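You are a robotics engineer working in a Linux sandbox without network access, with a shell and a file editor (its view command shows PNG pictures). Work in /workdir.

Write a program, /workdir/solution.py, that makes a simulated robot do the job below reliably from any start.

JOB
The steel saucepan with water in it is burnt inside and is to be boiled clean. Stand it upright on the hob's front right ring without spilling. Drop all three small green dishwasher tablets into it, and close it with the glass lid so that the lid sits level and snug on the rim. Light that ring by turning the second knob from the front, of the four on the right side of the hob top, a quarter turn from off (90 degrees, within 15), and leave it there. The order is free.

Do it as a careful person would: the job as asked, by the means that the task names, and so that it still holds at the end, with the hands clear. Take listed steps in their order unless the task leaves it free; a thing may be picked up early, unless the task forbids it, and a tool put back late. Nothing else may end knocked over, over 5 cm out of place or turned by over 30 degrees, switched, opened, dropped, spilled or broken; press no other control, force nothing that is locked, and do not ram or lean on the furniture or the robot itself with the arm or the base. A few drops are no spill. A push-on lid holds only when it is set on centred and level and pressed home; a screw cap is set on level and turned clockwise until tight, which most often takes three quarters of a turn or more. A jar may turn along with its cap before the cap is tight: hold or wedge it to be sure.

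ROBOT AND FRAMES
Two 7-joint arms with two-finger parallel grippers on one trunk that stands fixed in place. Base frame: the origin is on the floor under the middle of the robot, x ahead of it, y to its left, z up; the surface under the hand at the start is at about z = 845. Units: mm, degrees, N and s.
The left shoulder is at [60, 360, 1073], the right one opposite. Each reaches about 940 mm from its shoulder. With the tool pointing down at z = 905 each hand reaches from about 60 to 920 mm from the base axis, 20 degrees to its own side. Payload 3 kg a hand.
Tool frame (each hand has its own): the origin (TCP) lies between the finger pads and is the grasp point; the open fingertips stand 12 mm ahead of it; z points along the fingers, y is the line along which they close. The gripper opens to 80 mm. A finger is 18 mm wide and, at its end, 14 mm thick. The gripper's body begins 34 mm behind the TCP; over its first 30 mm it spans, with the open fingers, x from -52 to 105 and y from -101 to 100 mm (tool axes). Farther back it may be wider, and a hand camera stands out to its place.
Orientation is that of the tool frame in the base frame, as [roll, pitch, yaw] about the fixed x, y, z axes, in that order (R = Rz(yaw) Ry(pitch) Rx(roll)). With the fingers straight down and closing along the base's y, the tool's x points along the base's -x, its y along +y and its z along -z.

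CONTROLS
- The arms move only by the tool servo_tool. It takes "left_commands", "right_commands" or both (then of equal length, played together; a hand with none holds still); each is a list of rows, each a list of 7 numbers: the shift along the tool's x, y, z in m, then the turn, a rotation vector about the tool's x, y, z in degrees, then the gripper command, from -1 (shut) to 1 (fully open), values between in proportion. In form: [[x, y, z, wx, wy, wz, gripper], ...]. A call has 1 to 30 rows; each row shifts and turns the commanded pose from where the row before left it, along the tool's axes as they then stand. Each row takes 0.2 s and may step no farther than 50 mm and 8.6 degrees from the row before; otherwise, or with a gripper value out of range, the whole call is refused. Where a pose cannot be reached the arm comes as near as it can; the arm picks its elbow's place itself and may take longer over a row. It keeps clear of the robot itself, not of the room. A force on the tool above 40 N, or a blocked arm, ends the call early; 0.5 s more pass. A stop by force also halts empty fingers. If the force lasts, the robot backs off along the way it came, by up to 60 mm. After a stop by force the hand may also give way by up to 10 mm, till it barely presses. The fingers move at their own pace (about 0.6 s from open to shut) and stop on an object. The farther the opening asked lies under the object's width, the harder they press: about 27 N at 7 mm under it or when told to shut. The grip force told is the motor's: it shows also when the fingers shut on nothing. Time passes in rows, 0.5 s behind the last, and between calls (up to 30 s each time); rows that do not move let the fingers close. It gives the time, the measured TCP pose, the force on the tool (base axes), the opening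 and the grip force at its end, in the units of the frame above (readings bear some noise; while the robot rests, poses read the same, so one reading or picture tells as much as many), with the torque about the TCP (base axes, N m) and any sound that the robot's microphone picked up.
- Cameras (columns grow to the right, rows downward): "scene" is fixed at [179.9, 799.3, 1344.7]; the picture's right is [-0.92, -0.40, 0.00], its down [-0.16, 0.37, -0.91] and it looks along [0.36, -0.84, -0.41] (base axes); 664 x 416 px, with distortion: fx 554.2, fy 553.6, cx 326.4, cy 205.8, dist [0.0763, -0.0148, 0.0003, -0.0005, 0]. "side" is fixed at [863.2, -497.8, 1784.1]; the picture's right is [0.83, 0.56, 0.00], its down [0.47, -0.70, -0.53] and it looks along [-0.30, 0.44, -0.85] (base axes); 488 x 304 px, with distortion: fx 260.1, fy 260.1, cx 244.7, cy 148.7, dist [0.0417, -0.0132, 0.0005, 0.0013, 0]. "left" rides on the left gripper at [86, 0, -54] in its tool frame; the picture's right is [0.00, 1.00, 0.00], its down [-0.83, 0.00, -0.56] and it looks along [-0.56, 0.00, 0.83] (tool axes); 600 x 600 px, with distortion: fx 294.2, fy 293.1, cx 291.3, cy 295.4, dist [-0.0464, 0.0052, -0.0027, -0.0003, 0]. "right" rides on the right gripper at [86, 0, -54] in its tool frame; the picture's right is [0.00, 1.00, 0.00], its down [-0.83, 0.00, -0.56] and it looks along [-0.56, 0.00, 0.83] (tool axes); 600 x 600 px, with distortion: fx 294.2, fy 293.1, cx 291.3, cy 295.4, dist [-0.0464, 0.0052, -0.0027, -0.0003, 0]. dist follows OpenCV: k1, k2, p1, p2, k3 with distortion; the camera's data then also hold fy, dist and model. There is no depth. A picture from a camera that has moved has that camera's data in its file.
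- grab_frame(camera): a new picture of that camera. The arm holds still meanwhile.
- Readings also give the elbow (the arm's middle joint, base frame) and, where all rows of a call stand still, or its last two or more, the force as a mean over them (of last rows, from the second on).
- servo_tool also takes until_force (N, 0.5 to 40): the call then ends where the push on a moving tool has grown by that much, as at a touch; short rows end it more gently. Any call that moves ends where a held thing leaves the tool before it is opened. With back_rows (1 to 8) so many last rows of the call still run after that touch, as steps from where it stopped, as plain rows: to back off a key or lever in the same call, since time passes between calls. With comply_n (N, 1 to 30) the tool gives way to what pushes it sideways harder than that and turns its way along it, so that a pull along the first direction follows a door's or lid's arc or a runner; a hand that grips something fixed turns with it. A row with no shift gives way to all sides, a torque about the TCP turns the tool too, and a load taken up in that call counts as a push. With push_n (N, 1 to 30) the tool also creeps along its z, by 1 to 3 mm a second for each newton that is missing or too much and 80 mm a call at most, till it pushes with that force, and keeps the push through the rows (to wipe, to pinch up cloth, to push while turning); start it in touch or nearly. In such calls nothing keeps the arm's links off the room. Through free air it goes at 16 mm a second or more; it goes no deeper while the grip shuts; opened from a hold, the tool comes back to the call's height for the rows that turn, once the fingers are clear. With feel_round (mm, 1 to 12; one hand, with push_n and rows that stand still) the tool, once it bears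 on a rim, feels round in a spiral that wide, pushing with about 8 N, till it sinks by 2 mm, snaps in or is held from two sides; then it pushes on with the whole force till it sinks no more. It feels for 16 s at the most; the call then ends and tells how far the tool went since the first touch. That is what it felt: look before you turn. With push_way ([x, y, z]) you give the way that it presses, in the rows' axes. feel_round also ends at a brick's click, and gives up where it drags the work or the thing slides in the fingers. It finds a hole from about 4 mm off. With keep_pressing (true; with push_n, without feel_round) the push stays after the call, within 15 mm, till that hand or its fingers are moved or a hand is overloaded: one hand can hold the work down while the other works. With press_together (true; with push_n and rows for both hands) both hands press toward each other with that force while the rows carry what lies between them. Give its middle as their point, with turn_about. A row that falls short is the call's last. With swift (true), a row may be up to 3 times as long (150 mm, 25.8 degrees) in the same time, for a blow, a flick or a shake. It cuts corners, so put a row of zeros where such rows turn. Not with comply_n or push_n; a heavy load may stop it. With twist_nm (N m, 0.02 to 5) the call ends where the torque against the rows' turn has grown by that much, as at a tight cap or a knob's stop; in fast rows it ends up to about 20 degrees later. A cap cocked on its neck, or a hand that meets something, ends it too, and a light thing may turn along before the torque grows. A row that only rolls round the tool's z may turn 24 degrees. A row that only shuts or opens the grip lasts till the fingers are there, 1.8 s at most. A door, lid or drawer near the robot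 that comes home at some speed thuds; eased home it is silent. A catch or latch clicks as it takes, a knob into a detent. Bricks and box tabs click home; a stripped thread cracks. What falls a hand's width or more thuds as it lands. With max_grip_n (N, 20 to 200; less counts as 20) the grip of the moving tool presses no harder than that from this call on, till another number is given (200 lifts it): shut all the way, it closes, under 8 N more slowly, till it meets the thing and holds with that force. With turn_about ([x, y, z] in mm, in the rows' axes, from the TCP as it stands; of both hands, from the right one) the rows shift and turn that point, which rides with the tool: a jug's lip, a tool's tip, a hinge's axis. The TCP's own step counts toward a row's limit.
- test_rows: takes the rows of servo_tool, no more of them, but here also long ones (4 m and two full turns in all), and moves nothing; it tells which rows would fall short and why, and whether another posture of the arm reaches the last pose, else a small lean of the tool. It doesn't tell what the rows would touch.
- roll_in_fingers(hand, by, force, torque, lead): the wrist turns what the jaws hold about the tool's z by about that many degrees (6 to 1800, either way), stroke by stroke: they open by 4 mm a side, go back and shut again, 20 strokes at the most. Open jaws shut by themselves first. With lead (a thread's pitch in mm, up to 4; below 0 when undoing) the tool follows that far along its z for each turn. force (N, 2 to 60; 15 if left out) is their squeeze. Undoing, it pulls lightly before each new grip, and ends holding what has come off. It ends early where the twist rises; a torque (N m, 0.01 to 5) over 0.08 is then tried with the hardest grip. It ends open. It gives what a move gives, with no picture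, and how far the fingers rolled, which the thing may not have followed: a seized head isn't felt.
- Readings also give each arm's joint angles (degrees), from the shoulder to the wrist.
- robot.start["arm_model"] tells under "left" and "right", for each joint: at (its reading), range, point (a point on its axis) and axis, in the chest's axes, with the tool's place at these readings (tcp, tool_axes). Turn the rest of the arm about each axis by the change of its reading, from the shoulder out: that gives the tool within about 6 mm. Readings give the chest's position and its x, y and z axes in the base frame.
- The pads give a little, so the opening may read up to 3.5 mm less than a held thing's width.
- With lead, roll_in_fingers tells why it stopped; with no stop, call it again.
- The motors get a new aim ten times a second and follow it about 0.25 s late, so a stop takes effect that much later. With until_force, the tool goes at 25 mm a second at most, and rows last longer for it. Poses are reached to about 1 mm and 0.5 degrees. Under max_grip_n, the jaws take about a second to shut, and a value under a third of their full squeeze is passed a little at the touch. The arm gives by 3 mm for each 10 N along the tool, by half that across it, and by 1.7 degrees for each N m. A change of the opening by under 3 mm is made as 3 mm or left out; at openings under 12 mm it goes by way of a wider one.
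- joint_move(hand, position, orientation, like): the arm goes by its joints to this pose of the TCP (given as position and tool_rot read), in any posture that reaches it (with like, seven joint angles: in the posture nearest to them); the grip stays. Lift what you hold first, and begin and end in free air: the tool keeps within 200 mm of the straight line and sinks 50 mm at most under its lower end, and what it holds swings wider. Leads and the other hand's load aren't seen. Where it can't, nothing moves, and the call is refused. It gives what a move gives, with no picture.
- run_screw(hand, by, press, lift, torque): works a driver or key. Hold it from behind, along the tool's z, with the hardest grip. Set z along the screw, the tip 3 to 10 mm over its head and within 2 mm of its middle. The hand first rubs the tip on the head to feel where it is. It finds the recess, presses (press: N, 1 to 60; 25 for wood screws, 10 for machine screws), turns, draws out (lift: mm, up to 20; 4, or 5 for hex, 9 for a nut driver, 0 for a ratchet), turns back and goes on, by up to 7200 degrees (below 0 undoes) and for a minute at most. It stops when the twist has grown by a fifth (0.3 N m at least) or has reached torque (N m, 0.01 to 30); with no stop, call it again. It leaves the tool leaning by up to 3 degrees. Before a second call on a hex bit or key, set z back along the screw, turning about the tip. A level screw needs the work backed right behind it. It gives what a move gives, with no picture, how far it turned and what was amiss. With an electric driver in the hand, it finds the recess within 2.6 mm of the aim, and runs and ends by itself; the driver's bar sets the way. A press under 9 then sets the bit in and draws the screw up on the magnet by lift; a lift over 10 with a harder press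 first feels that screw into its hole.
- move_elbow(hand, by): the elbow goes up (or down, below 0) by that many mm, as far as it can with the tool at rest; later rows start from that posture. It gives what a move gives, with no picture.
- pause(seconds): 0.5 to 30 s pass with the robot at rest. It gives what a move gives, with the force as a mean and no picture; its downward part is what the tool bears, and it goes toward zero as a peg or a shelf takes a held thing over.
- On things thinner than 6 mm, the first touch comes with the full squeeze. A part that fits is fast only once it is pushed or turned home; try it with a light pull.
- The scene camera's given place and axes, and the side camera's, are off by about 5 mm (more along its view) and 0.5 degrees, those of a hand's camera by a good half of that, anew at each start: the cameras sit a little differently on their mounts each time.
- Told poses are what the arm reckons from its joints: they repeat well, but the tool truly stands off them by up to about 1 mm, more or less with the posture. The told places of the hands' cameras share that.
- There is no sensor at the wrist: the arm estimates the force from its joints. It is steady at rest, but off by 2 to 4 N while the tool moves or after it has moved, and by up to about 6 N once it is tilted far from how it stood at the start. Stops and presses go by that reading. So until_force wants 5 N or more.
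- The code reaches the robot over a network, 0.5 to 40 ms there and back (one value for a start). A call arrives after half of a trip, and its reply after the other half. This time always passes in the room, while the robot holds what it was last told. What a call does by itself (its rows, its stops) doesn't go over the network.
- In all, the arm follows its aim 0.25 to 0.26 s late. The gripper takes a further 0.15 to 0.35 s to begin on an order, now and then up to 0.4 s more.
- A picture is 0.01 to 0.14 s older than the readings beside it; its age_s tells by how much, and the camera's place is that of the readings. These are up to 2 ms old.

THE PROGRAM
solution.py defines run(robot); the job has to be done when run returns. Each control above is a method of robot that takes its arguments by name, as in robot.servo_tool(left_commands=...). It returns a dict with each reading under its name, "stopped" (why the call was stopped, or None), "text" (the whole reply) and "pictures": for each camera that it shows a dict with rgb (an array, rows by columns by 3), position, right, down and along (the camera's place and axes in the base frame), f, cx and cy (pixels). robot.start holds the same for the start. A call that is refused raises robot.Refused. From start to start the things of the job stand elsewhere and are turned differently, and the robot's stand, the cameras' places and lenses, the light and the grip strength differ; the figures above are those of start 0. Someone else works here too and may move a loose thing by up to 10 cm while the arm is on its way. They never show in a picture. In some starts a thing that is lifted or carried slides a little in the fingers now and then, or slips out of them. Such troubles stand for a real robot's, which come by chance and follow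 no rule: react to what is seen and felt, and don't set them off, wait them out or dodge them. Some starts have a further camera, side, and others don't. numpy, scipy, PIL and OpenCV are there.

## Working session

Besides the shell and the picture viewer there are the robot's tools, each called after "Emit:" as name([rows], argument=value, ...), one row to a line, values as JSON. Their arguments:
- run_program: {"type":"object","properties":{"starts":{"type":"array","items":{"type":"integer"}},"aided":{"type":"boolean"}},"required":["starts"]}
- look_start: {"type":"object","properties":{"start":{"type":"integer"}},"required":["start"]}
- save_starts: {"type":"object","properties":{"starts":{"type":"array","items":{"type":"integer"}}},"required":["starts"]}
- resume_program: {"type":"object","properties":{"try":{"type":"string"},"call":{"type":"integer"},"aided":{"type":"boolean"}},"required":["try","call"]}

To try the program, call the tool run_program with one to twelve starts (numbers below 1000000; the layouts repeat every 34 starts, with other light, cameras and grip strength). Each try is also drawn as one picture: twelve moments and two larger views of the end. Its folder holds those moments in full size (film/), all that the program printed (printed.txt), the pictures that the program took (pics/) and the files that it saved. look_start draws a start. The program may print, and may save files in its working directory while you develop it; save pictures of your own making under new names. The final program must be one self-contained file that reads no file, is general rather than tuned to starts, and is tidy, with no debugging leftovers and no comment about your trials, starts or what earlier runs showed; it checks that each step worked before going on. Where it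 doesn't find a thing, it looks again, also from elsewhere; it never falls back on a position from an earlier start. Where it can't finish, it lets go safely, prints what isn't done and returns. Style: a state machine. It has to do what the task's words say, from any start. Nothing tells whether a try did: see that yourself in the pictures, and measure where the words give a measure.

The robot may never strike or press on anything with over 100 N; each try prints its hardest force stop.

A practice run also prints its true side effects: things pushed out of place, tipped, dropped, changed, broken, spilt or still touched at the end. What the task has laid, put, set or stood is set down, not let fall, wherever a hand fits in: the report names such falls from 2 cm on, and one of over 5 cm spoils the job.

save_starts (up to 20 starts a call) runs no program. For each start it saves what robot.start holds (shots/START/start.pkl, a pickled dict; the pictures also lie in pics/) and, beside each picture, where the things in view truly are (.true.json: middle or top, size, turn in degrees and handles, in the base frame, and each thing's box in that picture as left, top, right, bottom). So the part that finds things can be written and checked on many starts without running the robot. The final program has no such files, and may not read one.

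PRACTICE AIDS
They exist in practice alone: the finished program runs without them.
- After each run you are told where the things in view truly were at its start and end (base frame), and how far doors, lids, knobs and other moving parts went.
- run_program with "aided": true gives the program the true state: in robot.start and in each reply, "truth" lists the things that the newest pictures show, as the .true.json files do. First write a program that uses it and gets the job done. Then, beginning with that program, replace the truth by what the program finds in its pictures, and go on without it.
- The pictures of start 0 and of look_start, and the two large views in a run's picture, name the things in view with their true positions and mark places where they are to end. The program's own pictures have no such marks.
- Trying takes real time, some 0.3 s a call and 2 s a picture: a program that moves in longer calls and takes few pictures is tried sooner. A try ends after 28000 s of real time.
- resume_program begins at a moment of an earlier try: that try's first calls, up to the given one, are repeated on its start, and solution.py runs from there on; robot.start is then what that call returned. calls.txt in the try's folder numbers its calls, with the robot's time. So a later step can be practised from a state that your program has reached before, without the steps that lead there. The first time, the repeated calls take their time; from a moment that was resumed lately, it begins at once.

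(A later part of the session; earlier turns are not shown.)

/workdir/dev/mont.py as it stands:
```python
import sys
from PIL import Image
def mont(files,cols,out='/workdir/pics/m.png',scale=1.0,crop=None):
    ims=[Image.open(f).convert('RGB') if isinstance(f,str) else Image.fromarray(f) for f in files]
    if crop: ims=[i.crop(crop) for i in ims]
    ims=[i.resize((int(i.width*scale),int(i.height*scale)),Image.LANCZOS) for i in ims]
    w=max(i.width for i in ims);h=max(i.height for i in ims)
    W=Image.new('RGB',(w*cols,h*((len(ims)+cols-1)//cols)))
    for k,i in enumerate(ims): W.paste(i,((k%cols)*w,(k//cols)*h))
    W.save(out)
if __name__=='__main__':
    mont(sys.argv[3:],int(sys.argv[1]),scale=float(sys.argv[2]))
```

```bash
cd /workdir && cat dev/p4_arms.py dev/p5_plan.py
```

```text
# -------------------------------------------------------------------- arms

@dataclass
class Pose:
    """A hand pointing down, its camera behind it as seen along `yaw`; `lean` tips the fingers forward."""
    position: np.ndarray
    yaw: float
    lean: float = 0.0
    roll: float = 0.0

    @classmethod
    def of(cls, position, axes):
        yaw, pitch, roll = Rotation.from_matrix(axes * [-1, 1, -1]).as_euler("ZYX", degrees=True)
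        return cls(np.array(position, float), yaw, -pitch, roll)

    @classmethod
    def looking_at(cls, target, yaw, height, lean):
        """Has the target in the clear part of the picture; a lean of -20 sees it from straight above."""
        camera = target + height * (UP - np.tan(np.radians(lean + 20)) * unit(yaw))
        return cls(camera - cls(camera, yaw, lean).axes @ [86, 0, -54], yaw, lean)

    @property
    def axes(self):
        return Rotation.from_euler("ZYX", [self.yaw, -self.lean, self.roll], degrees=True).as_matrix() * [-1, 1, -1]

    def raised(self, by):
        return replace(self, position=self.position + by * UP)

    def no_lower_than(self, z):
        return self.raised(max(z - self.position[2], 0))


class Hand:
    """One arm with its gripper and camera."""

    def __init__(self, arms, side):
        self.arms, self.side = arms, side
        self.sign = 1 if side == "left" else -1
        self.shoulder = np.array(arms.reading["chest position"]) + [60, 360 * self.sign, 0]
        self.axes = self.measured_axes      # as commanded: the rows of a move count from these
        self.opening = 80.0
        self.took_from = None               # the pose in which it took what it holds
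        self.camera = Camera()
        patches = [[(x, side * y, -18) for x in (8, 9, 10)] for side in (-1, 1) for y in (50, 52, 54)]
        view = View(arms.reading["pictures"][side], self.camera, 0)
        grey = np.median(view.sample(self.pose.position + np.array(patches) @ self.axes.T)[0], axis=(0, 1))
        self.camera.white = grey / grey.mean()

    @property
    def measured_axes(self):
        return Rotation.from_euler("xyz", self.arms.reading[self.side + "_tool_rot"], degrees=True).as_matrix()

    @property
    def pose(self):
        return Pose.of(self.arms.reading[self.side + "_position"], self.axes)

    @property
    def gap(self):
        return self.arms.reading[self.side + "_finger_gap"]

    def wrist(self, pose):
        """The way of the fingers, the wrist's place from the shoulder and its twist from mid-range."""
        fingers = np.sin(np.radians(pose.lean)) * unit(pose.yaw) - np.cos(np.radians(pose.lean)) * UP
        place = pose.position - 207 * fingers - self.shoulder
        return fingers, place, wrap(pose.yaw - bearing(place) + 45 * self.sign)

    def turn(self, start, goal):
        """The change of yaw between two poses that stays within the wrist's range."""
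        (_, here, twist_here), (_, there, twist_there) = self.wrist(start), self.wrist(goal)
        return twist_there + bearing(there) - twist_here - bearing(here)

    def reaches(self, pose, spare=0.0):
        fingers, place, twist = self.wrist(pose)
        along = (place * fingers).sum(-1)
        stretch = np.hypot(along, np.linalg.norm(np.cross(place, fingers), axis=-1) - 88)
        return ((stretch < 695 - spare) & (abs(twist) < 150) & (gap_xy(place, UP) > 290 + spare)
                & (place[..., 0] > 215))

    def move(self, *poses, **options):
        return self.arms.move({self: poses}, **options)

    def travel(self, pose):
        """Go to a pose above everything that stands on the worktop."""
        cruise = self.arms.cruise
        self.move(self.pose.no_lower_than(cruise), pose.no_lower_than(cruise), pose)

    def set_fingers(self, opening):
        self.opening = opening
        self.arms.send({self: [[0, 0, 0, 0, 0, 0, opening / 40 - 1]]})

    def straddle(self, pose, opening, slack=4.0):
        """Come down gently with open fingers on either side of a thing."""
        self.opening = opening
        self.travel(pose.raised(45))
        self.move(pose, step=10, touch=7)
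        if self.pose.position[2] > pose.position[2] + slack:
            raise Trouble(f"the {self.side} hand met something on its way down")

    def close_on(self, name, width, slack=5.0):
        self.set_fingers(0)
        self.check_grip(name, width, slack)

    def check_grip(self, name, width, slack=5.0):
        if abs(self.gap - width) > slack:
            raise Trouble(f"the {self.side} hand does not hold the {name}: its fingers are {self.gap:.0f} mm apart")

    def let_go(self, play=20.0):
        self.took_from = None
        self.set_fingers(min(self.gap + play, 80))

    def look(self):
        picture = self.arms.robot.grab_frame(camera=self.side)["pictures"][self.side]
        return View(picture, self.camera, self.gap if self.opening else 0)

    def look_at(self, target, yaw, height, lean=-10.0):
        """Take a picture from above a target, with the reachable yaw nearest to the given one."""
        poses = [Pose.looking_at(target, yaw + turn, height, lean) for turn in sorted(range(-165, 181, 15), key=abs)]
        pose = next((pose for pose in poses if self.reaches(pose)), None)
        if pose is None:
            raise Trouble(f"the {self.side} hand cannot look at {target.round()}")
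        if self.took_from is None:
            self.opening = 80.0
        self.travel(pose)
        return self.look()

    def park(self):
        """Wait high up on the arm's own side."""
        pose = Pose(self.shoulder + [380, 190 * self.sign, 100], 0.0)
        if gap_xy(self.pose.position, pose.position) > 10:
            self.travel(pose)


class Arms:
    """Both hands, and the latest readings of the robot."""

    def __init__(self, robot):
        self.robot, self.reading = robot, robot.start
        self.cruise = WORKTOP + 150         # from this height on a hand clears the pan and its neighbours
        self.left, self.right = self.hands = Hand(self, "left"), Hand(self, "right")

    def other(self, hand):
        return self.left if hand is self.right else self.right

    def send(self, rows, **options):
        commands = {hand.side + "_commands": np.array(rows[hand], float).tolist() for hand in rows}
        try:
            self.reading = self.robot.servo_tool(**commands, **options)
        except self.robot.Refused as refusal:
            raise Trouble(f"a move was refused: {refusal}") from refusal
        return self.reading["stopped"]

    @staticmethod
    def glide(hands, starts, goals, step):
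        """The poses on the way; two hands move as one rigid body."""
        changes = [np.array([hand.turn(a, b), b.lean - a.lean, b.roll - a.roll])
                   for hand, a, b in zip(hands, starts, goals)]
        length = max(max(np.linalg.norm(b.position - a.position), 6 * np.linalg.norm(change))
                     for a, b, change in zip(starts, goals, changes))
        here, there = (np.mean([pose.position for pose in poses], axis=0) for poses in (starts, goals))
        for t in np.linspace(0, 1, int(np.ceil((length - 0.1) / step)) + 1)[1:]:
            arms = [(1 - t) * spin(a.position - here, t * change[0]) + t * spin(b.position - there, (t - 1) * change[0])
                    for a, b, change in zip(starts, goals, changes)]
            yield [Pose(here + t * (there - here) + arm, *([a.yaw, a.lean, a.roll] + t * change))
                   for a, arm, change in zip(starts, arms, changes)]

    def move(self, paths, step=46.0, touch=None):
        """Take the hands through their poses, `step` mm a row. True if a touch of `touch` N ended it."""
        hands = list(paths)
        stages = [[hand.pose for hand in hands]]
        for goals in zip(*paths.values()):
            stages += self.glide(hands, stages[-1], goals, step)
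        rows = {hand: [[*(a.axes.T @ (b.position - a.position) / 1000),
                        *Rotation.from_matrix(a.axes.T @ b.axes).as_rotvec(degrees=True), hand.opening / 40 - 1]
                       for a, b in zip(poses, poses[1:])] for hand, poses in zip(hands, zip(*stages))}
        options = {"until_force": touch} if touch else {}
        stopped = None
        for first in range(0, len(stages) - 1, 30):
            stopped = stopped or self.send({hand: rows[hand][first:first + 30] for hand in hands}, **options)
        for hand, goal in zip(hands, stages[-1]):
            astray = Rotation.from_matrix(goal.axes.T @ hand.measured_axes).magnitude() > np.radians(2)
            hand.axes = hand.measured_axes if astray else goal.axes
        if stopped and not touch:
            raise Trouble(stopped)
        for hand, goal in zip(hands, stages[-1]):
            if not stopped and np.linalg.norm(hand.pose.position - goal.position) > 8:
                raise Trouble(f"the {hand.side} hand fell short of {goal.position.round()}")
        return bool(stopped)

    def set_down(self, poses, lift):
        """Bring what the hands hold to `lift` above these poses and lower it until it bears."""
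        self.move({hand: [hand.pose.no_lower_than(pose.position[2] + lift), pose.raised(lift), pose.raised(25)]
                   for hand, pose in poses.items()}, step=16)
        return self.move({hand: [pose.raised(-10)] for hand, pose in poses.items()}, step=4, touch=6)


# ---------------------------------------------------------------- planning

class Scene:
    """The things of the job, and a map of the worktop round them."""

    def __init__(self, z, hob, pan, lid, trivet):
        self.z, self.hob, self.pan, self.lid, self.trivet = z, hob, pan, lid, trivet
        self.tablets = []
        self.grid = Grid((130, -900), (1000, 520), 2.5)
        self.bare = np.zeros(self.grid.shape, bool)
        self.steepness = np.zeros(self.grid.shape)

    @property
    def pan_on_hob(self):
        return self.pan.rim[2] > self.z + PAN_H + SUPPORT_H / 2

    def add_view(self, view):
        """Each cell of the map is taken from the view that sees it most steeply, a newer one first."""
        points = self.grid.points(self.z)
        seen, hidden = view.sample(points)[1], self.pan.hides(view, points)
        steepness = (view.position[2] - self.z) / np.linalg.norm(points - view.position, axis=-1)
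        newer = seen & ~hidden & (steepness > self.steepness - 0.04)
        tablets = ndimage.binary_dilation(green_cells(view, self.grid, self.z), iterations=4)
        self.bare[newer] = (wood_cells(view, self.grid, self.z) | tablets)[newer]
        self.steepness[newer] = steepness[newer]
        beside_pan = gap_xy(points, self.pan.rim) < PAN_R + 20
        self.bare |= beside_pan & hidden & (self.steepness == 0)

    def add_tablets(self, views, near, reach):
        """Enter the tablets outside the pan, each as the steepest view shows it; returns those seen."""
        grid = Grid.around(near, reach + 30, 1.0)
        sightings = [(gap_xy(tablet.top, view.position), tablet) for view in views
                     for tablet in find_tablets(view, grid, self.z + TABLET_H)
                     if gap_xy(tablet.top, near) < reach and not self.pan.hides(view, tablet.top)]
        found = []
        for _, tablet in sorted(sightings, key=lambda sighting: sighting[0]):
            if all(gap_xy(tablet.top, other.top) > 25 for other in found):
                found.append(tablet)
        self.tablets = found + [old for old in self.tablets if all(gap_xy(old.top, t.top) > 25 for t in found)]
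        return found

    def floor(self):
        """The cells in front of the worktop's edge."""
        top = ndimage.binary_opening(self.bare, iterations=3)
        return ndimage.binary_dilation(~np.maximum.accumulate(top, axis=0), iterations=4)

    def heights(self, lid=True, skip=None):
        """How high things stand over each cell; what is not known counts as tall."""
        xy, hob = self.grid.xy, self.hob
        back, left = ((xy - hob.ring[:2]) @ unit(hob.yaw + turn)[:2] for turn in (0, 90))
        clutter = ndimage.binary_opening(~self.bare & ~self.floor(), np.ones((2, 2)))
        clutter &= (gap_xy(xy, self.pan.rim) > PAN_R + 8) & (self.pan.handle_gap(xy) > 20)
        bulky = ndimage.binary_dilation(ndimage.binary_opening(clutter, iterations=3), iterations=12)
        layers = [clutter * np.select([left > -250, gap_xy(xy, self.trivet) < 160, bulky], [12, 22, 250], 12),
                  ((back > -120) & (left > -112)) * SUPPORT_H]
        layers += [(gap_xy(xy, knob) < KNOB_R + 2) * KNOB_TOP_H for knob in hob.knobs]
        layers += [(gap_xy(xy, t.top) < 20) * TABLET_H for t in self.tablets if t is not skip]
        if lid:
            dome = np.interp(gap_xy(xy, self.lid), [LID_KNOB_R, LID_KNOB_R + 3, LID_R], [52, 28, 4])
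            layers.append((gap_xy(xy, self.lid) < LID_R + 2) * (dome + self.lid[2] - self.z))
        return np.max(layers, axis=0)

    def clearance(self, near, **left_out):
        """A function that tells how far a hand in a pose near this place stays from everything."""
        local, levels = Grid.around(near, 220, 4.0), np.arange(2, 260, 4.0)
        heights = self.grid.read(ndimage.maximum_filter(self.heights(**left_out), 2), local.xy)
        pan = (gap_xy(local.xy, self.pan.rim) < PAN_R + 2) | (self.pan.handle_gap(local.xy) < 14)
        heights = np.maximum(heights, pan * (self.pan.rim[2] - self.z + 4))
        room = ndimage.distance_transform_edt(heights[..., None] < levels, sampling=4.0) - 2

        def measure(pose, opening):
            cells = (pose.position + hand_outline(opening) @ pose.axes.T - [*local.low, self.z + 2]) / 4
            return ndimage.map_coordinates(room, cells.T, order=1, mode="nearest").min()
        return measure


def hand_outline(opening):
    """Points on the outside of the fingers, the gripper's body and the camera, in the tool's axes."""
    fingers = [(x, side * (opening / 2 + y), z) for x in (-9, 0, 9) for side in (-1, 1)
               for y, z in ((0, 12), (14, 12), (18, -4), (24, -20))]
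    body = itertools.product(np.linspace(-52, 52, 7), np.linspace(-101, 101, 13), (-34, -60, -90, -120))
    camera = itertools.product((70, 88, 105), (-30, -10, 10, 30), (-34, -70))
    return np.array([*fingers, *body, *camera], float)


@dataclass
class Grasp:
    hand: Hand
    pose: Pose
    width: float
    opening: float


def drop_poses(pan, count):
    """Over a place in the pan of its own for each tablet, the fingers opening along the wall."""
    way = pan.yaw + 120 * count
    return [Pose(pan.rim + 36 * unit(way) - 18 * UP, way + turn) for turn in (0, 180)]


def plan_tablet_grasp(scene, hands, tablet, count):
    """The plainest grasp with room round it, by a hand that also reaches the pan, or None."""
    room = scene.clearance(tablet.top, skip=tablet)
    options = []
    for turn, skew, lean in itertools.product((0, 90, 180, 270), (0, -12, 12), (0, -12, 12, -22, 20, -30)):
        width, length = (TABLET_L, TABLET_W) if turn % 180 else (TABLET_W, TABLET_L)
        middle = Pose(at_height(tablet.top, scene.z + 15 + abs(lean) / 12), tablet.yaw + turn + skew, lean)
        for hand in hands:
            if not (hand.reaches(middle) and hand.reaches(middle.raised(150))
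                    and any(hand.reaches(drop.raised(70)) for drop in drop_poses(scene.pan, count))):
                continue
            for play, shift in itertools.product((20, 11), (0, -length / 6, length / 6)):
                pose = replace(middle, position=middle.position + shift * unit(middle.yaw))
                opening = width + play + length * np.sin(np.radians(abs(skew)))
                spare = room(pose, opening)
                awkward = width / 5 + abs(lean) / 6 + abs(skew) / 3 + abs(shift) / 2 + abs(hand.wrist(pose)[2]) / 100
                if spare > 1.5:
                    options.append((5 * np.log(min(spare, 15)) + play / 4 - awkward, Grasp(hand, pose, width, opening)))
    return max(options, key=lambda option: option[0])[1] if options else None


def plan_lid_grasp(scene, hand):
    room = scene.clearance(scene.lid, lid=False)
    poses = [Pose(scene.lid + LID_GRIP * UP, yaw, lean) for yaw in range(-180, 180, 15) for lean in (0, 8, 15)]
    poses = [pose for pose in poses if hand.reaches(pose, 10) and hand.reaches(pose.raised(150)) and room(pose, 70) > 5]
    if not poses:
        raise Trouble("no hand fits round the lid's knob")
    return max(poses, key=lambda pose: min(room(pose, 70), 25) - pose.lean - abs(hand.wrist(pose)[2]) / 20)


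def lifting_grips(arms, pan):
    """One hand alone cannot keep the pan level: the right takes the handle, the left the rim opposite."""
    return {arms.left: Pose(pan.rim - 81 * unit(pan.yaw) - 16 * UP, pan.yaw + 90, 20.0),
            arms.right: Pose(pan.on_handle(190) - 2 * UP, pan.yaw + 180)}


def can_lift(arms, pan, spare=0.0):
    fit = abs(wrap(pan.yaw + 105)) < 45 - spare / 2
    for hand, grip in lifting_grips(arms, pan).items():
        fit = fit & hand.reaches(grip, spare) & hand.reaches(grip.raised(100), spare)
    return fit


def sliding_grip(pan, turn):
    return Pose(pan.on_handle(140) - 2 * UP, pan.yaw + turn)


def plan_slide(scene, arms):
    """The places of the pan on its cheapest way over the bare worktop to where both hands reach it."""
    shifts = np.arange(-20, 21) * 15.0
    x, y, turn = np.meshgrid(shifts, shifts, np.arange(36) * 10.0, indexing="ij")
    pans, cell = Pan(scene.pan.rim + np.stack([x, y, 0 * x], -1), scene.pan.yaw + turn), (20, 20, 0)
    grid, heights = scene.grid, scene.heights()
    for_foot = ndimage.distance_transform_edt((heights == 0) & ~scene.floor(), sampling=grid.step)
    for_handle = ndimage.distance_transform_edt(heights < 50, sampling=grid.step)
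    room = np.min([grid.read(for_foot, pans.rim) - PAN_WALL_R]
                  + [grid.read(for_handle, pans.on_handle(u)) - 16 for u in range(105, 266, 20)], axis=0)
    usable = (room > min(room[cell], 10) - 3) & (x > shifts[0]) & (y > shifts[0])
    usable &= arms.right.reaches(sliding_grip(pans, 0)) | arms.right.reaches(sliding_grip(pans, 180))
    toll = np.where(usable, (np.clip(40 - room, 0, None) / 12) ** 2, 1e6)
    crowding = sum(np.clip(PAN_R + 110 - gap_xy(pans.rim, tablet.top), 0, None) for tablet in scene.tablets)
    ends = cost = np.where(can_lift(arms, pans, 25), 4 * toll + crowding, 1e6)
    strides = np.linalg.norm(np.indices((3, 3, 3)) - 1, axis=0)
    for _ in range(60):
        cost = np.minimum(cost, ndimage.grey_erosion(cost, structure=-strides, mode="wrap") + toll)
    if cost[cell] >= 1e6:
        raise Trouble("there is no free way to slide the pan within reach of both hands")
    way = [scene.pan]
    strides[1, 1, 1] = 1e6
    while cost[cell] < ends[cell]:
        around = [(index + np.arange(-1, 2)) % size for index, size in zip(cell, cost.shape)]
        best = np.unravel_index(np.argmin(cost[np.ix_(*around)] + strides), strides.shape)
        cell = tuple(indices[k] for indices, k in zip(around, best))
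        way.append(Pan(pans.rim[cell], pans.yaw[cell]))
    return way


def longest_stroke(hand, way):
    """The hand's poses along as much of the way as its wrist allows in one grip."""
    def stroke(turn):
        poses = []
        for pan in way:
            pose = sliding_grip(pan, turn)
            if not hand.reaches(pose) or (poses and abs(hand.turn(poses[-1], pose)) > 30):
                break
            poses.append(pose)
        return poses
    return max(stroke(180), stroke(0), key=len)
```

```bash
cd /workdir && cat dev/p6_job.py; cat dev/dv.py
```

```text
# ----------------------------------------------------------- state machine

class Job:
    """Each state is a method that does one step, checks it and returns the next state."""

    MAX_STEPS, MAX_TROUBLES = 60, 5

    def __init__(self, robot):
        self.arms = Arms(robot)
        self.scene = None
        self.z = None                       # the worktop's height
        self.surveys = 0
        self.cramped = []                   # tablets that no hand fits round while the pan stands where it does
        self.knob_off = None                # the way the knob's mark points at off
        self.rim_view = None                # the pose from which the rim was measured for the lid
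        self.in_pan = 0
        self.lit = self.on_ring = self.closed = False

    def run(self):
        state, troubles = self.survey, Counter()
        for _ in range(self.MAX_STEPS):
            try:
                state = state()
            except Trouble as trouble:
                print(f"{state.__name__}: {trouble}")
                troubles[state.__name__] += 1
                if troubles[state.__name__] == self.MAX_TROUBLES:
                    break
                state = self.recover
            if state is None:
                break
        self.finish()

    # ---- looking and choosing

    def survey(self):
        """Look over the whole worktop, each time from somewhat other places, and map it."""
        left, right = self.arms.hands
        shift = 45 * unit(140.0 * self.surveys) * (self.surveys > 0) + WORKTOP * UP
        self.surveys += 1
        right.park()
        views = [left.look_at(shift + [570, 290, 0], 0, 385), left.look_at(shift + [580, 60, 0], -110, 360)]
        left.park()
        views += [right.look_at(shift + [430, -110, 0], 0, 385, -20), right.look_at(shift + [450, -430, 0], 15, 385, -20),
                  right.look_at(shift + [650, -480, 0], 90, 385), right.look_at(shift + [650, -230, 0], 150, 385)]
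        if self.scene is None:
            self.z = calibrate(views, [left.camera, right.camera], WORKTOP)
        hob = self.scene.hob if self.scene else find_hob(views, self.z)
        if hob is None:
            raise Trouble("the hob is not to be seen")
        pan = (find_pan(views, Grid.around(hob.ring, 220, 2.5), self.z + SUPPORT_H) if self.lit else None) \
            or find_pan(views, Grid((200, -850), (950, 200), 2.5), self.z)
        if pan is None:
            raise Trouble("the saucepan is not to be seen")
        lid = find_lid(views, at_height(hob.knobs[1], self.z + LID_REST) + 150 * unit(hob.yaw - 90), 260)
        if lid is None and self.scene is None:
            raise Trouble("the lid is not to be seen")
        self.scene = Scene(self.z, hob, pan, self.scene.lid if lid is None else lid, self.scene.trivet if self.scene else lid)
        for view in views:
            self.scene.add_view(view)
        self.scene.add_tablets(views, np.array([550.0, -150.0, 0.0]), 480)
        self.cramped = []
        self.on_ring = self.on_ring and self.scene.pan_on_hob
        self.in_pan = max(self.in_pan, count_in_pan(min(views, key=lambda v: gap_xy(v.position, pan.rim)), pan))
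        return self.choose

    def look_at_pan(self, hand, yaw):
        """Measure the pan anew, following it if it was moved."""
        scene = self.scene
        for turn in (0, 45, -45):
            view = hand.look_at(scene.pan.on_handle(70), yaw + turn, self.z + 385 - scene.pan.rim[2])
            rim = find_rim(view, scene.pan.rim, 130)
            if rim is None:
                continue
            way, plain = find_handle(view, rim)
            moved = gap_xy(rim, scene.pan.rim) > 40 or abs(wrap(way - scene.pan.yaw)) > 25
            scene.pan = Pan(rim, way if plain > 0.2 else scene.pan.yaw)
            if plain > 0.2 and not moved:
                return view
        raise Trouble("the saucepan is not where it stood")

    def choose(self):
        scene = self.scene
        if self.in_pan < 3 and not scene.tablets:
            raise Trouble(f"{3 - self.in_pan} of the tablets are not to be seen")
        if self.in_pan < 3:
            return self.fetch_tablet if any(t not in self.cramped for t in scene.tablets) else self.slide_pan
        if not scene.pan_on_hob and not can_lift(self.arms, scene.pan):
            return self.slide_pan
        if not self.lit:
            return self.light_ring
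        if not self.on_ring:
            return self.carry_pan
        return None if self.closed else self.fetch_lid

    # ---- tablets

    def fetch_tablet(self):
        scene, arms = self.scene, self.arms
        tablet = max((t for t in scene.tablets if t not in self.cramped), key=lambda t: gap_xy(t.top, scene.pan.rim))
        grasp = plan_tablet_grasp(scene, arms.hands, tablet, self.in_pan)
        hand, yaw = (grasp.hand, grasp.pose.yaw) if grasp else (arms.left if scene.pan_on_hob else arms.right, 0.0)
        arms.other(hand).park()
        view = hand.look_at(tablet.top, yaw, arms.cruise + 70 - tablet.top[2], -15)
        scene.tablets.remove(tablet)
        scene.add_view(view)
        found = scene.add_tablets([view], tablet.top, 130)
        seen = min(found, key=lambda t: gap_xy(t.top, tablet.top), default=None)
        if seen is None or gap_xy(seen.top, tablet.top) > 25:
            return self.choose
        grasp = plan_tablet_grasp(scene, [hand], seen, self.in_pan)
        if grasp is None:
            self.cramped.append(seen)
            return self.choose
        hand.straddle(grasp.pose, grasp.opening)
        hand.close_on("tablet", grasp.width)
        hand.took_from = grasp.pose
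        scene.tablets.remove(seen)
        hand.move(grasp.pose.raised(30), step=15)
        hand.check_grip("tablet", grasp.width)
        return self.drop_tablet

    def drop_tablet(self):
        scene = self.scene
        hand = next(hand for hand in self.arms.hands if hand.took_from)
        width = hand.gap
        poses = [pose for pose in drop_poses(scene.pan, self.in_pan) if hand.reaches(pose.raised(70))]
        if not poses:
            raise Trouble(f"the {hand.side} hand does not reach into the pan")
        drop = min(poses, key=lambda pose: abs(hand.turn(hand.pose, pose)))
        hand.travel(drop.raised(75))
        rim = find_rim(hand.look(), scene.pan.rim, 30)
        if rim is None or gap_xy(rim, scene.pan.rim) > 9:
            before = scene.pan
            self.look_at_pan(hand, drop.yaw)
            drop.position += scene.pan.rim - before.rim
            hand.travel(drop.raised(75))
        hand.move(drop.raised(35))
        if hand.move(drop, step=10, touch=7):
            raise Trouble("the hand met something over the pan")
        hand.check_grip("tablet", width)
        hand.let_go(12)
        self.in_pan += 1
        hand.move(drop.raised(75))
        return self.choose if self.in_pan < 3 else self.check_tablets

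    def check_tablets(self):
        """Count them in the pan; where some do not show there, make sure that none lies outside."""
        hand = self.arms.left if self.scene.pan_on_hob else self.arms.right
        self.arms.other(hand).park()
        view = self.look_at_pan(hand, hand.pose.yaw)
        if not self.scene.pan_on_hob:
            self.scene.add_view(view)
        if count_in_pan(view, self.scene.pan) >= 3:
            self.scene.tablets = []
            return self.choose
        self.in_pan = 0
        self.survey()
        self.in_pan = max(3 - len(self.scene.tablets), 0)
        return self.choose

    # ---- pan

    def slide_pan(self):
        """Slide and turn the pan by its handle to where both hands reach it, clear of any tablet."""
        scene, hand = self.scene, self.arms.right
        if scene.pan_on_hob:
            raise Trouble("no hand fits round the tablets that are left")
        self.arms.left.park()
        scene.add_view(self.look_at_pan(hand, scene.pan.yaw + 180))
        way = plan_slide(scene, self.arms)
        stroke = longest_stroke(hand, way)
        if len(stroke) < 2:
            raise Trouble("sliding the pan does not help")
        hand.straddle(stroke[0], 56)
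        hand.close_on("pan's handle", 21)
        if hand.move(*stroke[1:], step=8, touch=20):
            raise Trouble("the pan met something")
        hand.check_grip("pan's handle", 21)
        hand.let_go(35)
        hand.move(hand.pose.raised(60))
        scene.pan, self.cramped = way[len(stroke) - 1], []
        self.look_at_pan(hand, hand.pose.yaw)
        return self.choose

    def carry_pan(self):
        scene, arms = self.scene, self.arms
        left, right = arms.hands
        left.park()
        self.look_at_pan(right, scene.pan.yaw + 180)
        if not can_lift(arms, scene.pan):
            return self.slide_pan
        grips = lifting_grips(arms, scene.pan)
        goal = Pan(scene.hob.ring + PAN_H * UP, scene.hob.yaw - 125)
        right.straddle(grips[right], 56)
        left.straddle(grips[left], 40)
        left.close_on("pan's rim", 6, 4)
        right.close_on("pan's handle", 23)
        left.took_from, right.took_from = grips[left], grips[right]
        arms.move({hand: [grip.raised(20)] for hand, grip in grips.items()}, step=5)
        left.check_grip("pan's rim", 6, 4)
        right.check_grip("pan's handle", 23)
        arms.cruise = self.z + 235
        if not arms.set_down(lifting_grips(arms, goal), 52):
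            raise Trouble("the pan does not bear on the hob")
        scene.pan = goal
        left.let_go(34)
        right.let_go(32)
        arms.move({hand: [hand.pose.raised(110)] for hand in arms.hands})
        return self.check_pan

    def check_pan(self):
        """Measure the rim from straight above, which is also what the lid needs."""
        scene, hand = self.scene, self.arms.left
        self.arms.right.park()
        rim = find_rim(hand.look_at(scene.pan.rim, -75, 215, -20), scene.pan.rim, 110)
        if rim is None:
            raise Trouble("the saucepan does not show on the hob")
        scene.pan.rim, self.rim_view = rim, hand.pose
        self.on_ring = gap_xy(rim, scene.hob.ring) < 15
        return self.choose

    # ---- knob

    def turn_knob(self, angle):
        """Bring the second knob to this angle from off, reading its mark before and after."""
        hand, top = self.arms.left, self.scene.hob.knobs[1]
        self.arms.right.park()
        for attempt in range(4):
            knob = read_knob(hand.look_at(top, self.scene.hob.yaw - 60 + 30 * attempt, 190, -20), top)
            if knob is None:
                continue
            middle, mark = knob
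            if self.knob_off is None:
                self.knob_off = mark
            missing = wrap(self.knob_off + angle - mark)
            if abs(missing) < 5:
                return
            grip = Pose(at_height(middle, self.z + 35), mark + 180)
            hand.straddle(grip, 32)
            hand.close_on("knob", 11, 4)
            hand.move(replace(hand.pose, yaw=grip.yaw + missing), step=30)
            hand.let_go()
            hand.move(hand.pose.raised(60))
        raise Trouble("the knob does not stand as it should")

    def light_ring(self):
        self.turn_knob(90)
        self.lit = True
        return self.choose

    # ---- lid

    def fetch_lid(self):
        scene, hand = self.scene, self.arms.left
        self.arms.right.park()
        for _ in range(3):
            view = hand.look_at(scene.lid, plan_lid_grasp(scene, hand).yaw, 230)
            lid = find_lid([view], scene.lid, 130)
            if lid is None:
                raise Trouble("the lid is not where it lay")
            band, _, share = fit_circle(view, lid, LID_R)
            moved, scene.lid = gap_xy(lid, scene.lid) > 40, band if share > 0.5 and gap_xy(band, lid) < 6 else lid
            if not moved:
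                break
        grasp = plan_lid_grasp(scene, hand)
        hand.straddle(grasp, 70)
        hand.close_on("lid's knob", 2 * LID_KNOB_R)
        hand.took_from = grasp
        return self.place_lid

    def place_lid(self):
        """Measure how the lid hangs in the fingers, and lower it level into the middle of the rim."""
        scene, hand = self.scene, self.arms.left
        pose = Pose(scene.pan.rim + LID_GRIP * UP, self.rim_view.yaw, hand.took_from.lean)
        hand.travel(pose.raised(45))
        hand.check_grip("lid's knob", 2 * LID_KNOB_R)
        band, normal, share = fit_tilted_circle(hand.look(), hand.pose.position - LID_GRIP * UP, LID_R)
        if share < 0.35:
            raise Trouble("the lid does not show in the fingers")
        pose.position = scene.pan.rim + 2 * UP + hand.pose.position - band
        hand.move(pose.raised(14), step=15)
        hand.move(pose.raised(14))
        hand.move(pose.raised(-8), step=4, touch=7)
        hand.let_go(30)
        hand.move(hand.pose.raised(50))
        scene.lid = scene.pan.rim + 2 * UP
        return self.check_lid

    def check_lid(self):
        scene, hand = self.scene, self.arms.left
        hand.opening = 80.0
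        hand.travel(self.rim_view)
        band, normal, share = fit_tilted_circle(hand.look(), scene.lid, LID_R)
        self.closed = share > 0.7 and gap_xy(band, scene.pan.rim) < 2.5 and np.degrees(np.arccos(normal[2])) < 1.5
        return self.choose

    # ---- endings

    def free_hands(self):
        """Put back whatever is held, and take the hands up."""
        held = {hand: hand.took_from for hand in self.arms.hands if hand.took_from and hand.gap > 2.5}
        for hand in self.arms.hands:
            hand.took_from = None
        try:
            if held:
                self.arms.set_down(held, 100)
        finally:
            for hand in self.arms.hands:
                if hand.opening == 0:
                    hand.let_go()
        for hand in self.arms.hands:
            hand.move(hand.pose.no_lower_than(self.arms.cruise))

    def recover(self):
        self.free_hands()
        return self.survey

    def finish(self):
        try:
            self.free_hands()
            if self.knob_off is not None and not self.scene.pan_on_hob:
                self.lit = False
                self.turn_knob(0)
            for hand in self.arms.hands:
                hand.park()
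        except Trouble as trouble:
            print(f"finish: {trouble}")
        steps = {"three tablets in the pan": self.in_pan >= 3, "pan on the ring": self.on_ring,
                 "ring lit": self.lit, "lid on": self.closed}
        missing = [step for step, done in steps.items() if not done]
        print("Not done: " + ", ".join(missing) if missing else "The job is done.")


def run(robot):
    Job(robot).run()
import json,glob,os,time
from PIL import Image
exec(compile(''.join(open(f).read() for f in sorted(glob.glob('/workdir/dev/p[1-9]_*.py'))),'sol','exec'))
from mont import mont
from vis0 import load
np.set_printoptions(precision=1,suppress=True,linewidth=200)
def truth(s):
    d={}
    for f in glob.glob(f'/workdir/shots/{s%34}/pics/*.true.json'):
        for t in json.load(open(f))['things']: d[(t['name'],tuple(t.get('centre',t.get('top'))))]=t
    T=list(d.values()); g=lambda n:[t for t in T if t['name']==n]
    p=g('saucepan')[0]
    return dict(pan=np.array(p['centre'])-83*unit(float(p['yaw'])),yaw=p['yaw'],ring=np.array(g('front right ring')[0]['top']),lid=np.array(g('saucepan lid')[0]['centre']),tabs=[(np.array(t['centre']),t['yaw']) for t in g('dishwasher tablet')],knob=np.array(g('front right hob knob')[0]['centre']))
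def white(v):
    px=np.r_[v.raw[460:475,75:95].reshape(-1,3),v.raw[460:475,490:510].reshape(-1,3)]
    w=np.median(px,0); return (w/w.mean()).astype('f4')
def views(d,n=99):
    cams={'left':Camera(),'right':Camera()}; V=[]
    for h in cams: cams[h].white=white(View(load(f'{d}/pics/000_{h}'),cams[h],80))
    for f in sorted(glob.glob(d+'/pics/*.png')):
        h=f[:-4].split('_')[-1]
        if h in cams and '/000_' not in f and len(V)<n: V.append(View(load(f),cams[h],80)); V[-1].name=os.path.basename(f)[:-4]
    return V,cams
def u8(x): return np.clip(x,0,255).astype('u1')
```

```bash
cd /workdir && ls runs/010_start0 runs/010_start0/pics | grep -v json | tr '\n' ' '; sed -n '/== check_pan/,$p' runs/010_start0/log.txt | head -90 | cut -c1-220
```

```text
runs/010_start0: calls.txt film film.png log.txt pics printed.txt solution.py  runs/010_start0/pics: 000_left.png 000_right.png 000_scene.png 000_side.png 003_left.png 006_left.png 010_right.png 012_right.png 014_right.png 017_right.png 020_right.png 027_right.png 035_right.png 042_right.png 050_right.png 057_right.png 064_right.png 067_right.png 077_right.png 081_left.png 090_left.png 094_right.png 114_left.png 116_left.png 122_left.png 130_left.png 132_left.png 138_left.png 145_left.png 147_left.png 153_left.png 160_left.png 162_left.png 168_left.png 175_left.png 178_left.png 183_left.png 190_left.png 193_left.png 198_left.png 205_left.png 208_left.png 213_left.png 220_left.png 223_left.png 228_left.png 235_left.png 237_left.png 240_right.png 242_right.png 244_right.png 247_right.png 250_left.png 256_left.png 263_left.png 265_left.png 271_left.png 278_left.png == check_pan 190.2
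  90 r n16 t194.7 [437.4, -548.3, 1173.8] [-179.8, -0.1, 180.0] F [0.2, 0.9, -0.9] gap 55.6 ez 1389 
  91 l n8 t197.6 [656.3, 237.7, 1124.6] [179.9, -20.0, 105.3] F [1.0, 1.8, 1.0] gap 80.0 ez 1353 
  92 pic left
     find_rim [639.8 296.5 989.2] [88.5, 0.88]
== fetch_lid 197.6
  93 l n8 t201.4 [685.3, -50.1, 1037.7] [-180.0, -10.0, 60.2] F [0.4, 0.4, 0.4] gap 80.0 ez 1248 
  94 pic left
     find_lid [703.4 -18.9 876.2]
  95 l n11 t204.7 [700.7, -20.8, 965.4] [-180.0, 0.1, 105.1] F [0.3, -0.6, 0.3] gap 70.0 ez 1244 
  96 l n5 t207.0 [700.8, -20.6, 920.1] [-180.0, 0.1, 105.1] F [0.5, 0.7, 2.5] gap 70.0 ez 1231 
  97 l n1 t209.4 [700.6, -20.5, 919.9] [-180.0, 0.1, 105.0] F [0.5, 0.2, 2.2] gap 40.2 ez 1231 
== place_lid 209.4
  98 l n13 t212.6 [639.9, 296.2, 1077.6] [-179.9, 0.1, 105.1] F [0.4, -0.6, -1.3] gap 40.2 ez 1379 
  99 pic left
     fit_tilted_circle [640.97, 297.57, 1036.94] [0.11, -0.67] 0.57
  100 l n3 t213.9 [638.6, 295.3, 1046.3] [-180.0, 0.1, 105.1] F [1.1, 0.3, -2.3] gap 40.2 ez 1376 
  101 l n1 t214.6 [639.0, 294.5, 1045.4] [-180.0, 0.1, 105.1] F [0.9, 0.5, -1.8] gap 40.2 ez 1376 
  102 l n6 t216.3 [638.9, 295.5, 1035.0] [-179.9, 0.1, 105.1] F [1.0, 0.0, -2.0] gap 40.2 ez 1374 stopped in row 6 (left hand): the force on the tool changed by as much as was asked; the commanded pose now lies on the ro
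  103 l n1 t217.4 [639.0, 295.5, 1035.0] [-179.9, 0.1, 105.1] F [0.7, -0.4, 1.0] gap 70.2 ez 1374 
  104 l n2 t218.3 [637.9, 295.3, 1085.1] [-179.9, 0.1, 105.1] F [0.4, 0.0, -1.3] gap 70.2 ez 1380 
== check_lid 218.3
  105 l n3 t220.2 [656.9, 238.7, 1124.8] [-179.7, -19.7, 104.8] F [1.0, 0.5, 0.0] gap 80.0 ez 1353 
  106 pic left
     fit_tilted_circle [641.03, 293.2, 995.24] [1.32, -2.44] 0.93
== fetch_lid 220.2
  107 l n5 t222.5 [664.8, 271.8, 1152.9] [-179.8, -9.9, 135.1] F [0.6, -0.6, -0.2] gap 80.0 ez 1356 
  108 pic left
     find_lid [638.3 301.  991.2]
  109 l n3 t224.2 [637.4, 301.0, 1080.0] [-179.7, 0.0, 134.8] F [1.6, -0.3, 0.1] gap 70.0 ez 1380 
  110 l n5 t227.3 [638.7, 299.8, 1035.6] [-179.7, 0.0, 134.8] F [0.8, 0.1, 1.1] gap 70.0 ez 1375 
  111 l n1 t228.6 [638.8, 299.7, 1035.3] [-179.8, 0.0, 134.8] F [-1.6, -0.8, 1.3] gap 40.0 ez 1375 
== place_lid 228.6
  112 l n7 t230.7 [640.1, 296.7, 1078.5] [-179.9, 0.0, 104.9] F [0.7, -0.2, -1.5] gap 40.0 ez 1379 
  113 pic left
     fit_tilted_circle [641.84, 295.21, 1037.17] [-0.08, -0.67] 0.55
  114 l n3 t232.0 [637.7, 297.7, 1046.0] [-179.9, -0.1, 104.9] F [0.9, -0.3, -1.6] gap 40.0 ez 1376 
  115 l n1 t232.7 [638.7, 298.7, 1046.4] [-179.9, -0.1, 105.0] F [0.7, 0.1, -2.2] gap 40.0 ez 1376 
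  116 l n6 t234.4 [638.6, 298.8, 1035.5] [-179.8, 0.0, 104.9] F [1.0, 0.2, -1.7] gap 40.0 ez 1375 stopped in row 6 (left hand): the force on the tool changed by as much as was asked; the commanded pose now lies on the ro
  117 l n1 t235.5 [637.9, 297.5, 1035.6] [-179.8, 0.0, 104.9] F [1.1, 0.6, 0.7] gap 70.0 ez 1375 
  118 l n2 t236.4 [638.4, 298.6, 1085.0] [-179.8, 0.0, 105.0] F [0.4, -1.2, -1.2] gap 70.0 ez 1380 
== check_lid 236.4
  119 l n3 t237.7 [655.9, 237.1, 1124.9] [180.0, -19.9, 105.3] F [0.3, 1.0, -1.0] gap 80.0 ez 1353 
  120 pic left
     fit_tilted_circle [641.33, 292.75, 995.29] [2.03, -4.15] 0.88
== fetch_lid 237.7
  121 l n5 t239.7 [664.8, 271.7, 1153.0] [-180.0, -9.7, 135.1] F [0.9, -0.3, 0.8] gap 80.0 ez 1357 
  122 pic left
     find_lid [638.3 301.  991.2]
  123 l n3 t241.3 [638.4, 301.9, 1080.1] [179.9, 0.0, 135.2] F [0.7, -0.2, 2.1] gap 70.0 ez 1380 
  124 l n5 t243.7 [638.1, 300.8, 1034.7] [179.9, 0.0, 135.2] F [-0.1, -0.4, 1.3] gap 70.0 ez 1375 
  125 l n1 t245.3 [638.0, 300.7, 1035.1] [-180.0, 0.3, 135.2] F [0.0, -0.3, 1.0] gap 40.2 ez 1375 
== place_lid 245.3
  126 l n7 t247.2 [640.0, 296.5, 1078.6] [-179.9, 0.0, 105.4] F [1.5, 0.8, -1.1] gap 40.2 ez 1379 
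  127 pic left
     fit_tilted_circle [641.52, 293.17, 1037.39] [0.21, -0.69] 0.56
  128 l n3 t248.4 [637.6, 299.7, 1046.2] [-179.9, 0.0, 104.9] F [0.4, 0.5, -1.0] gap 40.2 ez 1376 
  129 l n1 t249.2 [638.7, 300.3, 1046.1] [-179.9, 0.0, 104.9] F [0.8, 0.4, -1.6] gap 40.2 ez 1376 
  130 l n6 t250.8 [638.7, 300.2, 1035.4] [-179.9, 0.0, 104.9] F [1.0, 0.3, -1.5] gap 40.2 ez 1375 stopped in row 6 (left hand): the force on the tool changed by as much as was asked; the commanded pose now lies on the ro
  131 l n1 t251.9 [639.1, 299.3, 1035.4] [-179.9, 0.0, 104.9] F [0.4, 0.5, 1.1] gap 70.2 ez 1375 
  132 l n2 t252.9 [638.5, 299.2, 1085.1] [-179.9, 0.0, 104.9] F [0.5, 0.0, -0.4] gap 70.2 ez 1380 
== check_lid 252.9
  133 l n3 t254.1 [656.3, 237.2, 1125.3] [179.8, -19.8, 105.2] F [1.4, 1.8, -0.3] gap 80.0 ez 1354 
  134 pic left
     fit_tilted_circle [641.63, 293.32, 995.02] [1.16, -3.61] 0.91
== fetch_lid 254.1
  135 l n5 t256.2 [664.4, 273.4, 1152.5] [-179.8, -9.8, 135.1] F [0.8, 0.6, 0.1] gap 80.0 ez 1357 
  136 pic left
     find_lid [638.3 301.  991.2]
  137 l n3 t257.9 [638.9, 301.0, 1080.5] [-179.9, 0.1, 134.8] F [0.1, -0.3, 0.9] gap 70.0 ez 1380 
  138 l n5 t260.2 [637.3, 300.2, 1035.0] [-179.9, 0.0, 134.8] F [1.3, 0.1, 1.3] gap 70.0 ez 1375 
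  139 l n1 t262.0 [637.3, 300.1, 1034.6] [179.9, 0.0, 135.2] F [0.4, 0.0, 1.4] gap 40.4 ez 1375 
== place_lid 262.0
  140 l n7 t264.0 [639.9, 297.1, 1078.3] [-179.8, 0.0, 105.3] F [0.7, -0.4, -1.8] gap 40.4 ez 1379 
  141 pic left
     fit_tilted_circle [641.85, 293.64, 1037.36] [0.05, -0.49] 0.54
  142 l n3 t265.2 [638.3, 298.9, 1046.6] [-179.8, 0.0, 105.3] F [0.9, -0.1, -1.6] gap 40.4 ez 1376 
  143 l n1 t265.9 [637.7, 300.4, 1045.6] [-179.8, 0.0, 105.3] F [0.9, -0.3, -1.8] gap 40.4 ez 1376 
  144 l n6 t267.6 [638.0, 300.4, 1035.1] [-179.8, -0.1, 105.3] F [0.5, 1.1, -1.3] gap 40.4 ez 1375 stopped in row 6 (left hand): the force on the tool changed by as much as was asked; the commanded pose now lies on the r
  145 l n1 t268.7 [638.0, 300.3, 1035.2] [-179.8, 0.0, 105.3] F [0.4, 1.1, 1.3] gap 70.3 ez 1375 
  146 l n2 t269.6 [637.8, 300.9, 1084.8] [-179.8, 0.0, 105.3] F [0.9, -0.6, 0.2] gap 70.3 ez 1380 
== check_lid 269.6
  147 l n3 t270.7 [655.7, 238.4, 1125.8] [179.9, -19.7, 105.4] F [1.0, 1.4, -1.2] gap 80.0 ez 1355 
  148 pic left
     fit_tilted_circle [641.04, 292.69, 995.18] [1.77, -3.99] 0.88
== fetch_lid 270.7
  149 l n5 t272.6 [665.1, 271.4, 1152.3] [179.8, -9.9, 135.3] F [0.2, -1.1, 0.1] gap 80.0 ez 1357 
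  150 pic left
     find_lid [638.3 301.  991.2]
  151 l n3 t274.3 [638.0, 299.9, 1080.3] [-179.8, -0.2, 134.9] F [0.6, 0.3, 0.6] gap 70.0 ez 1380 
```

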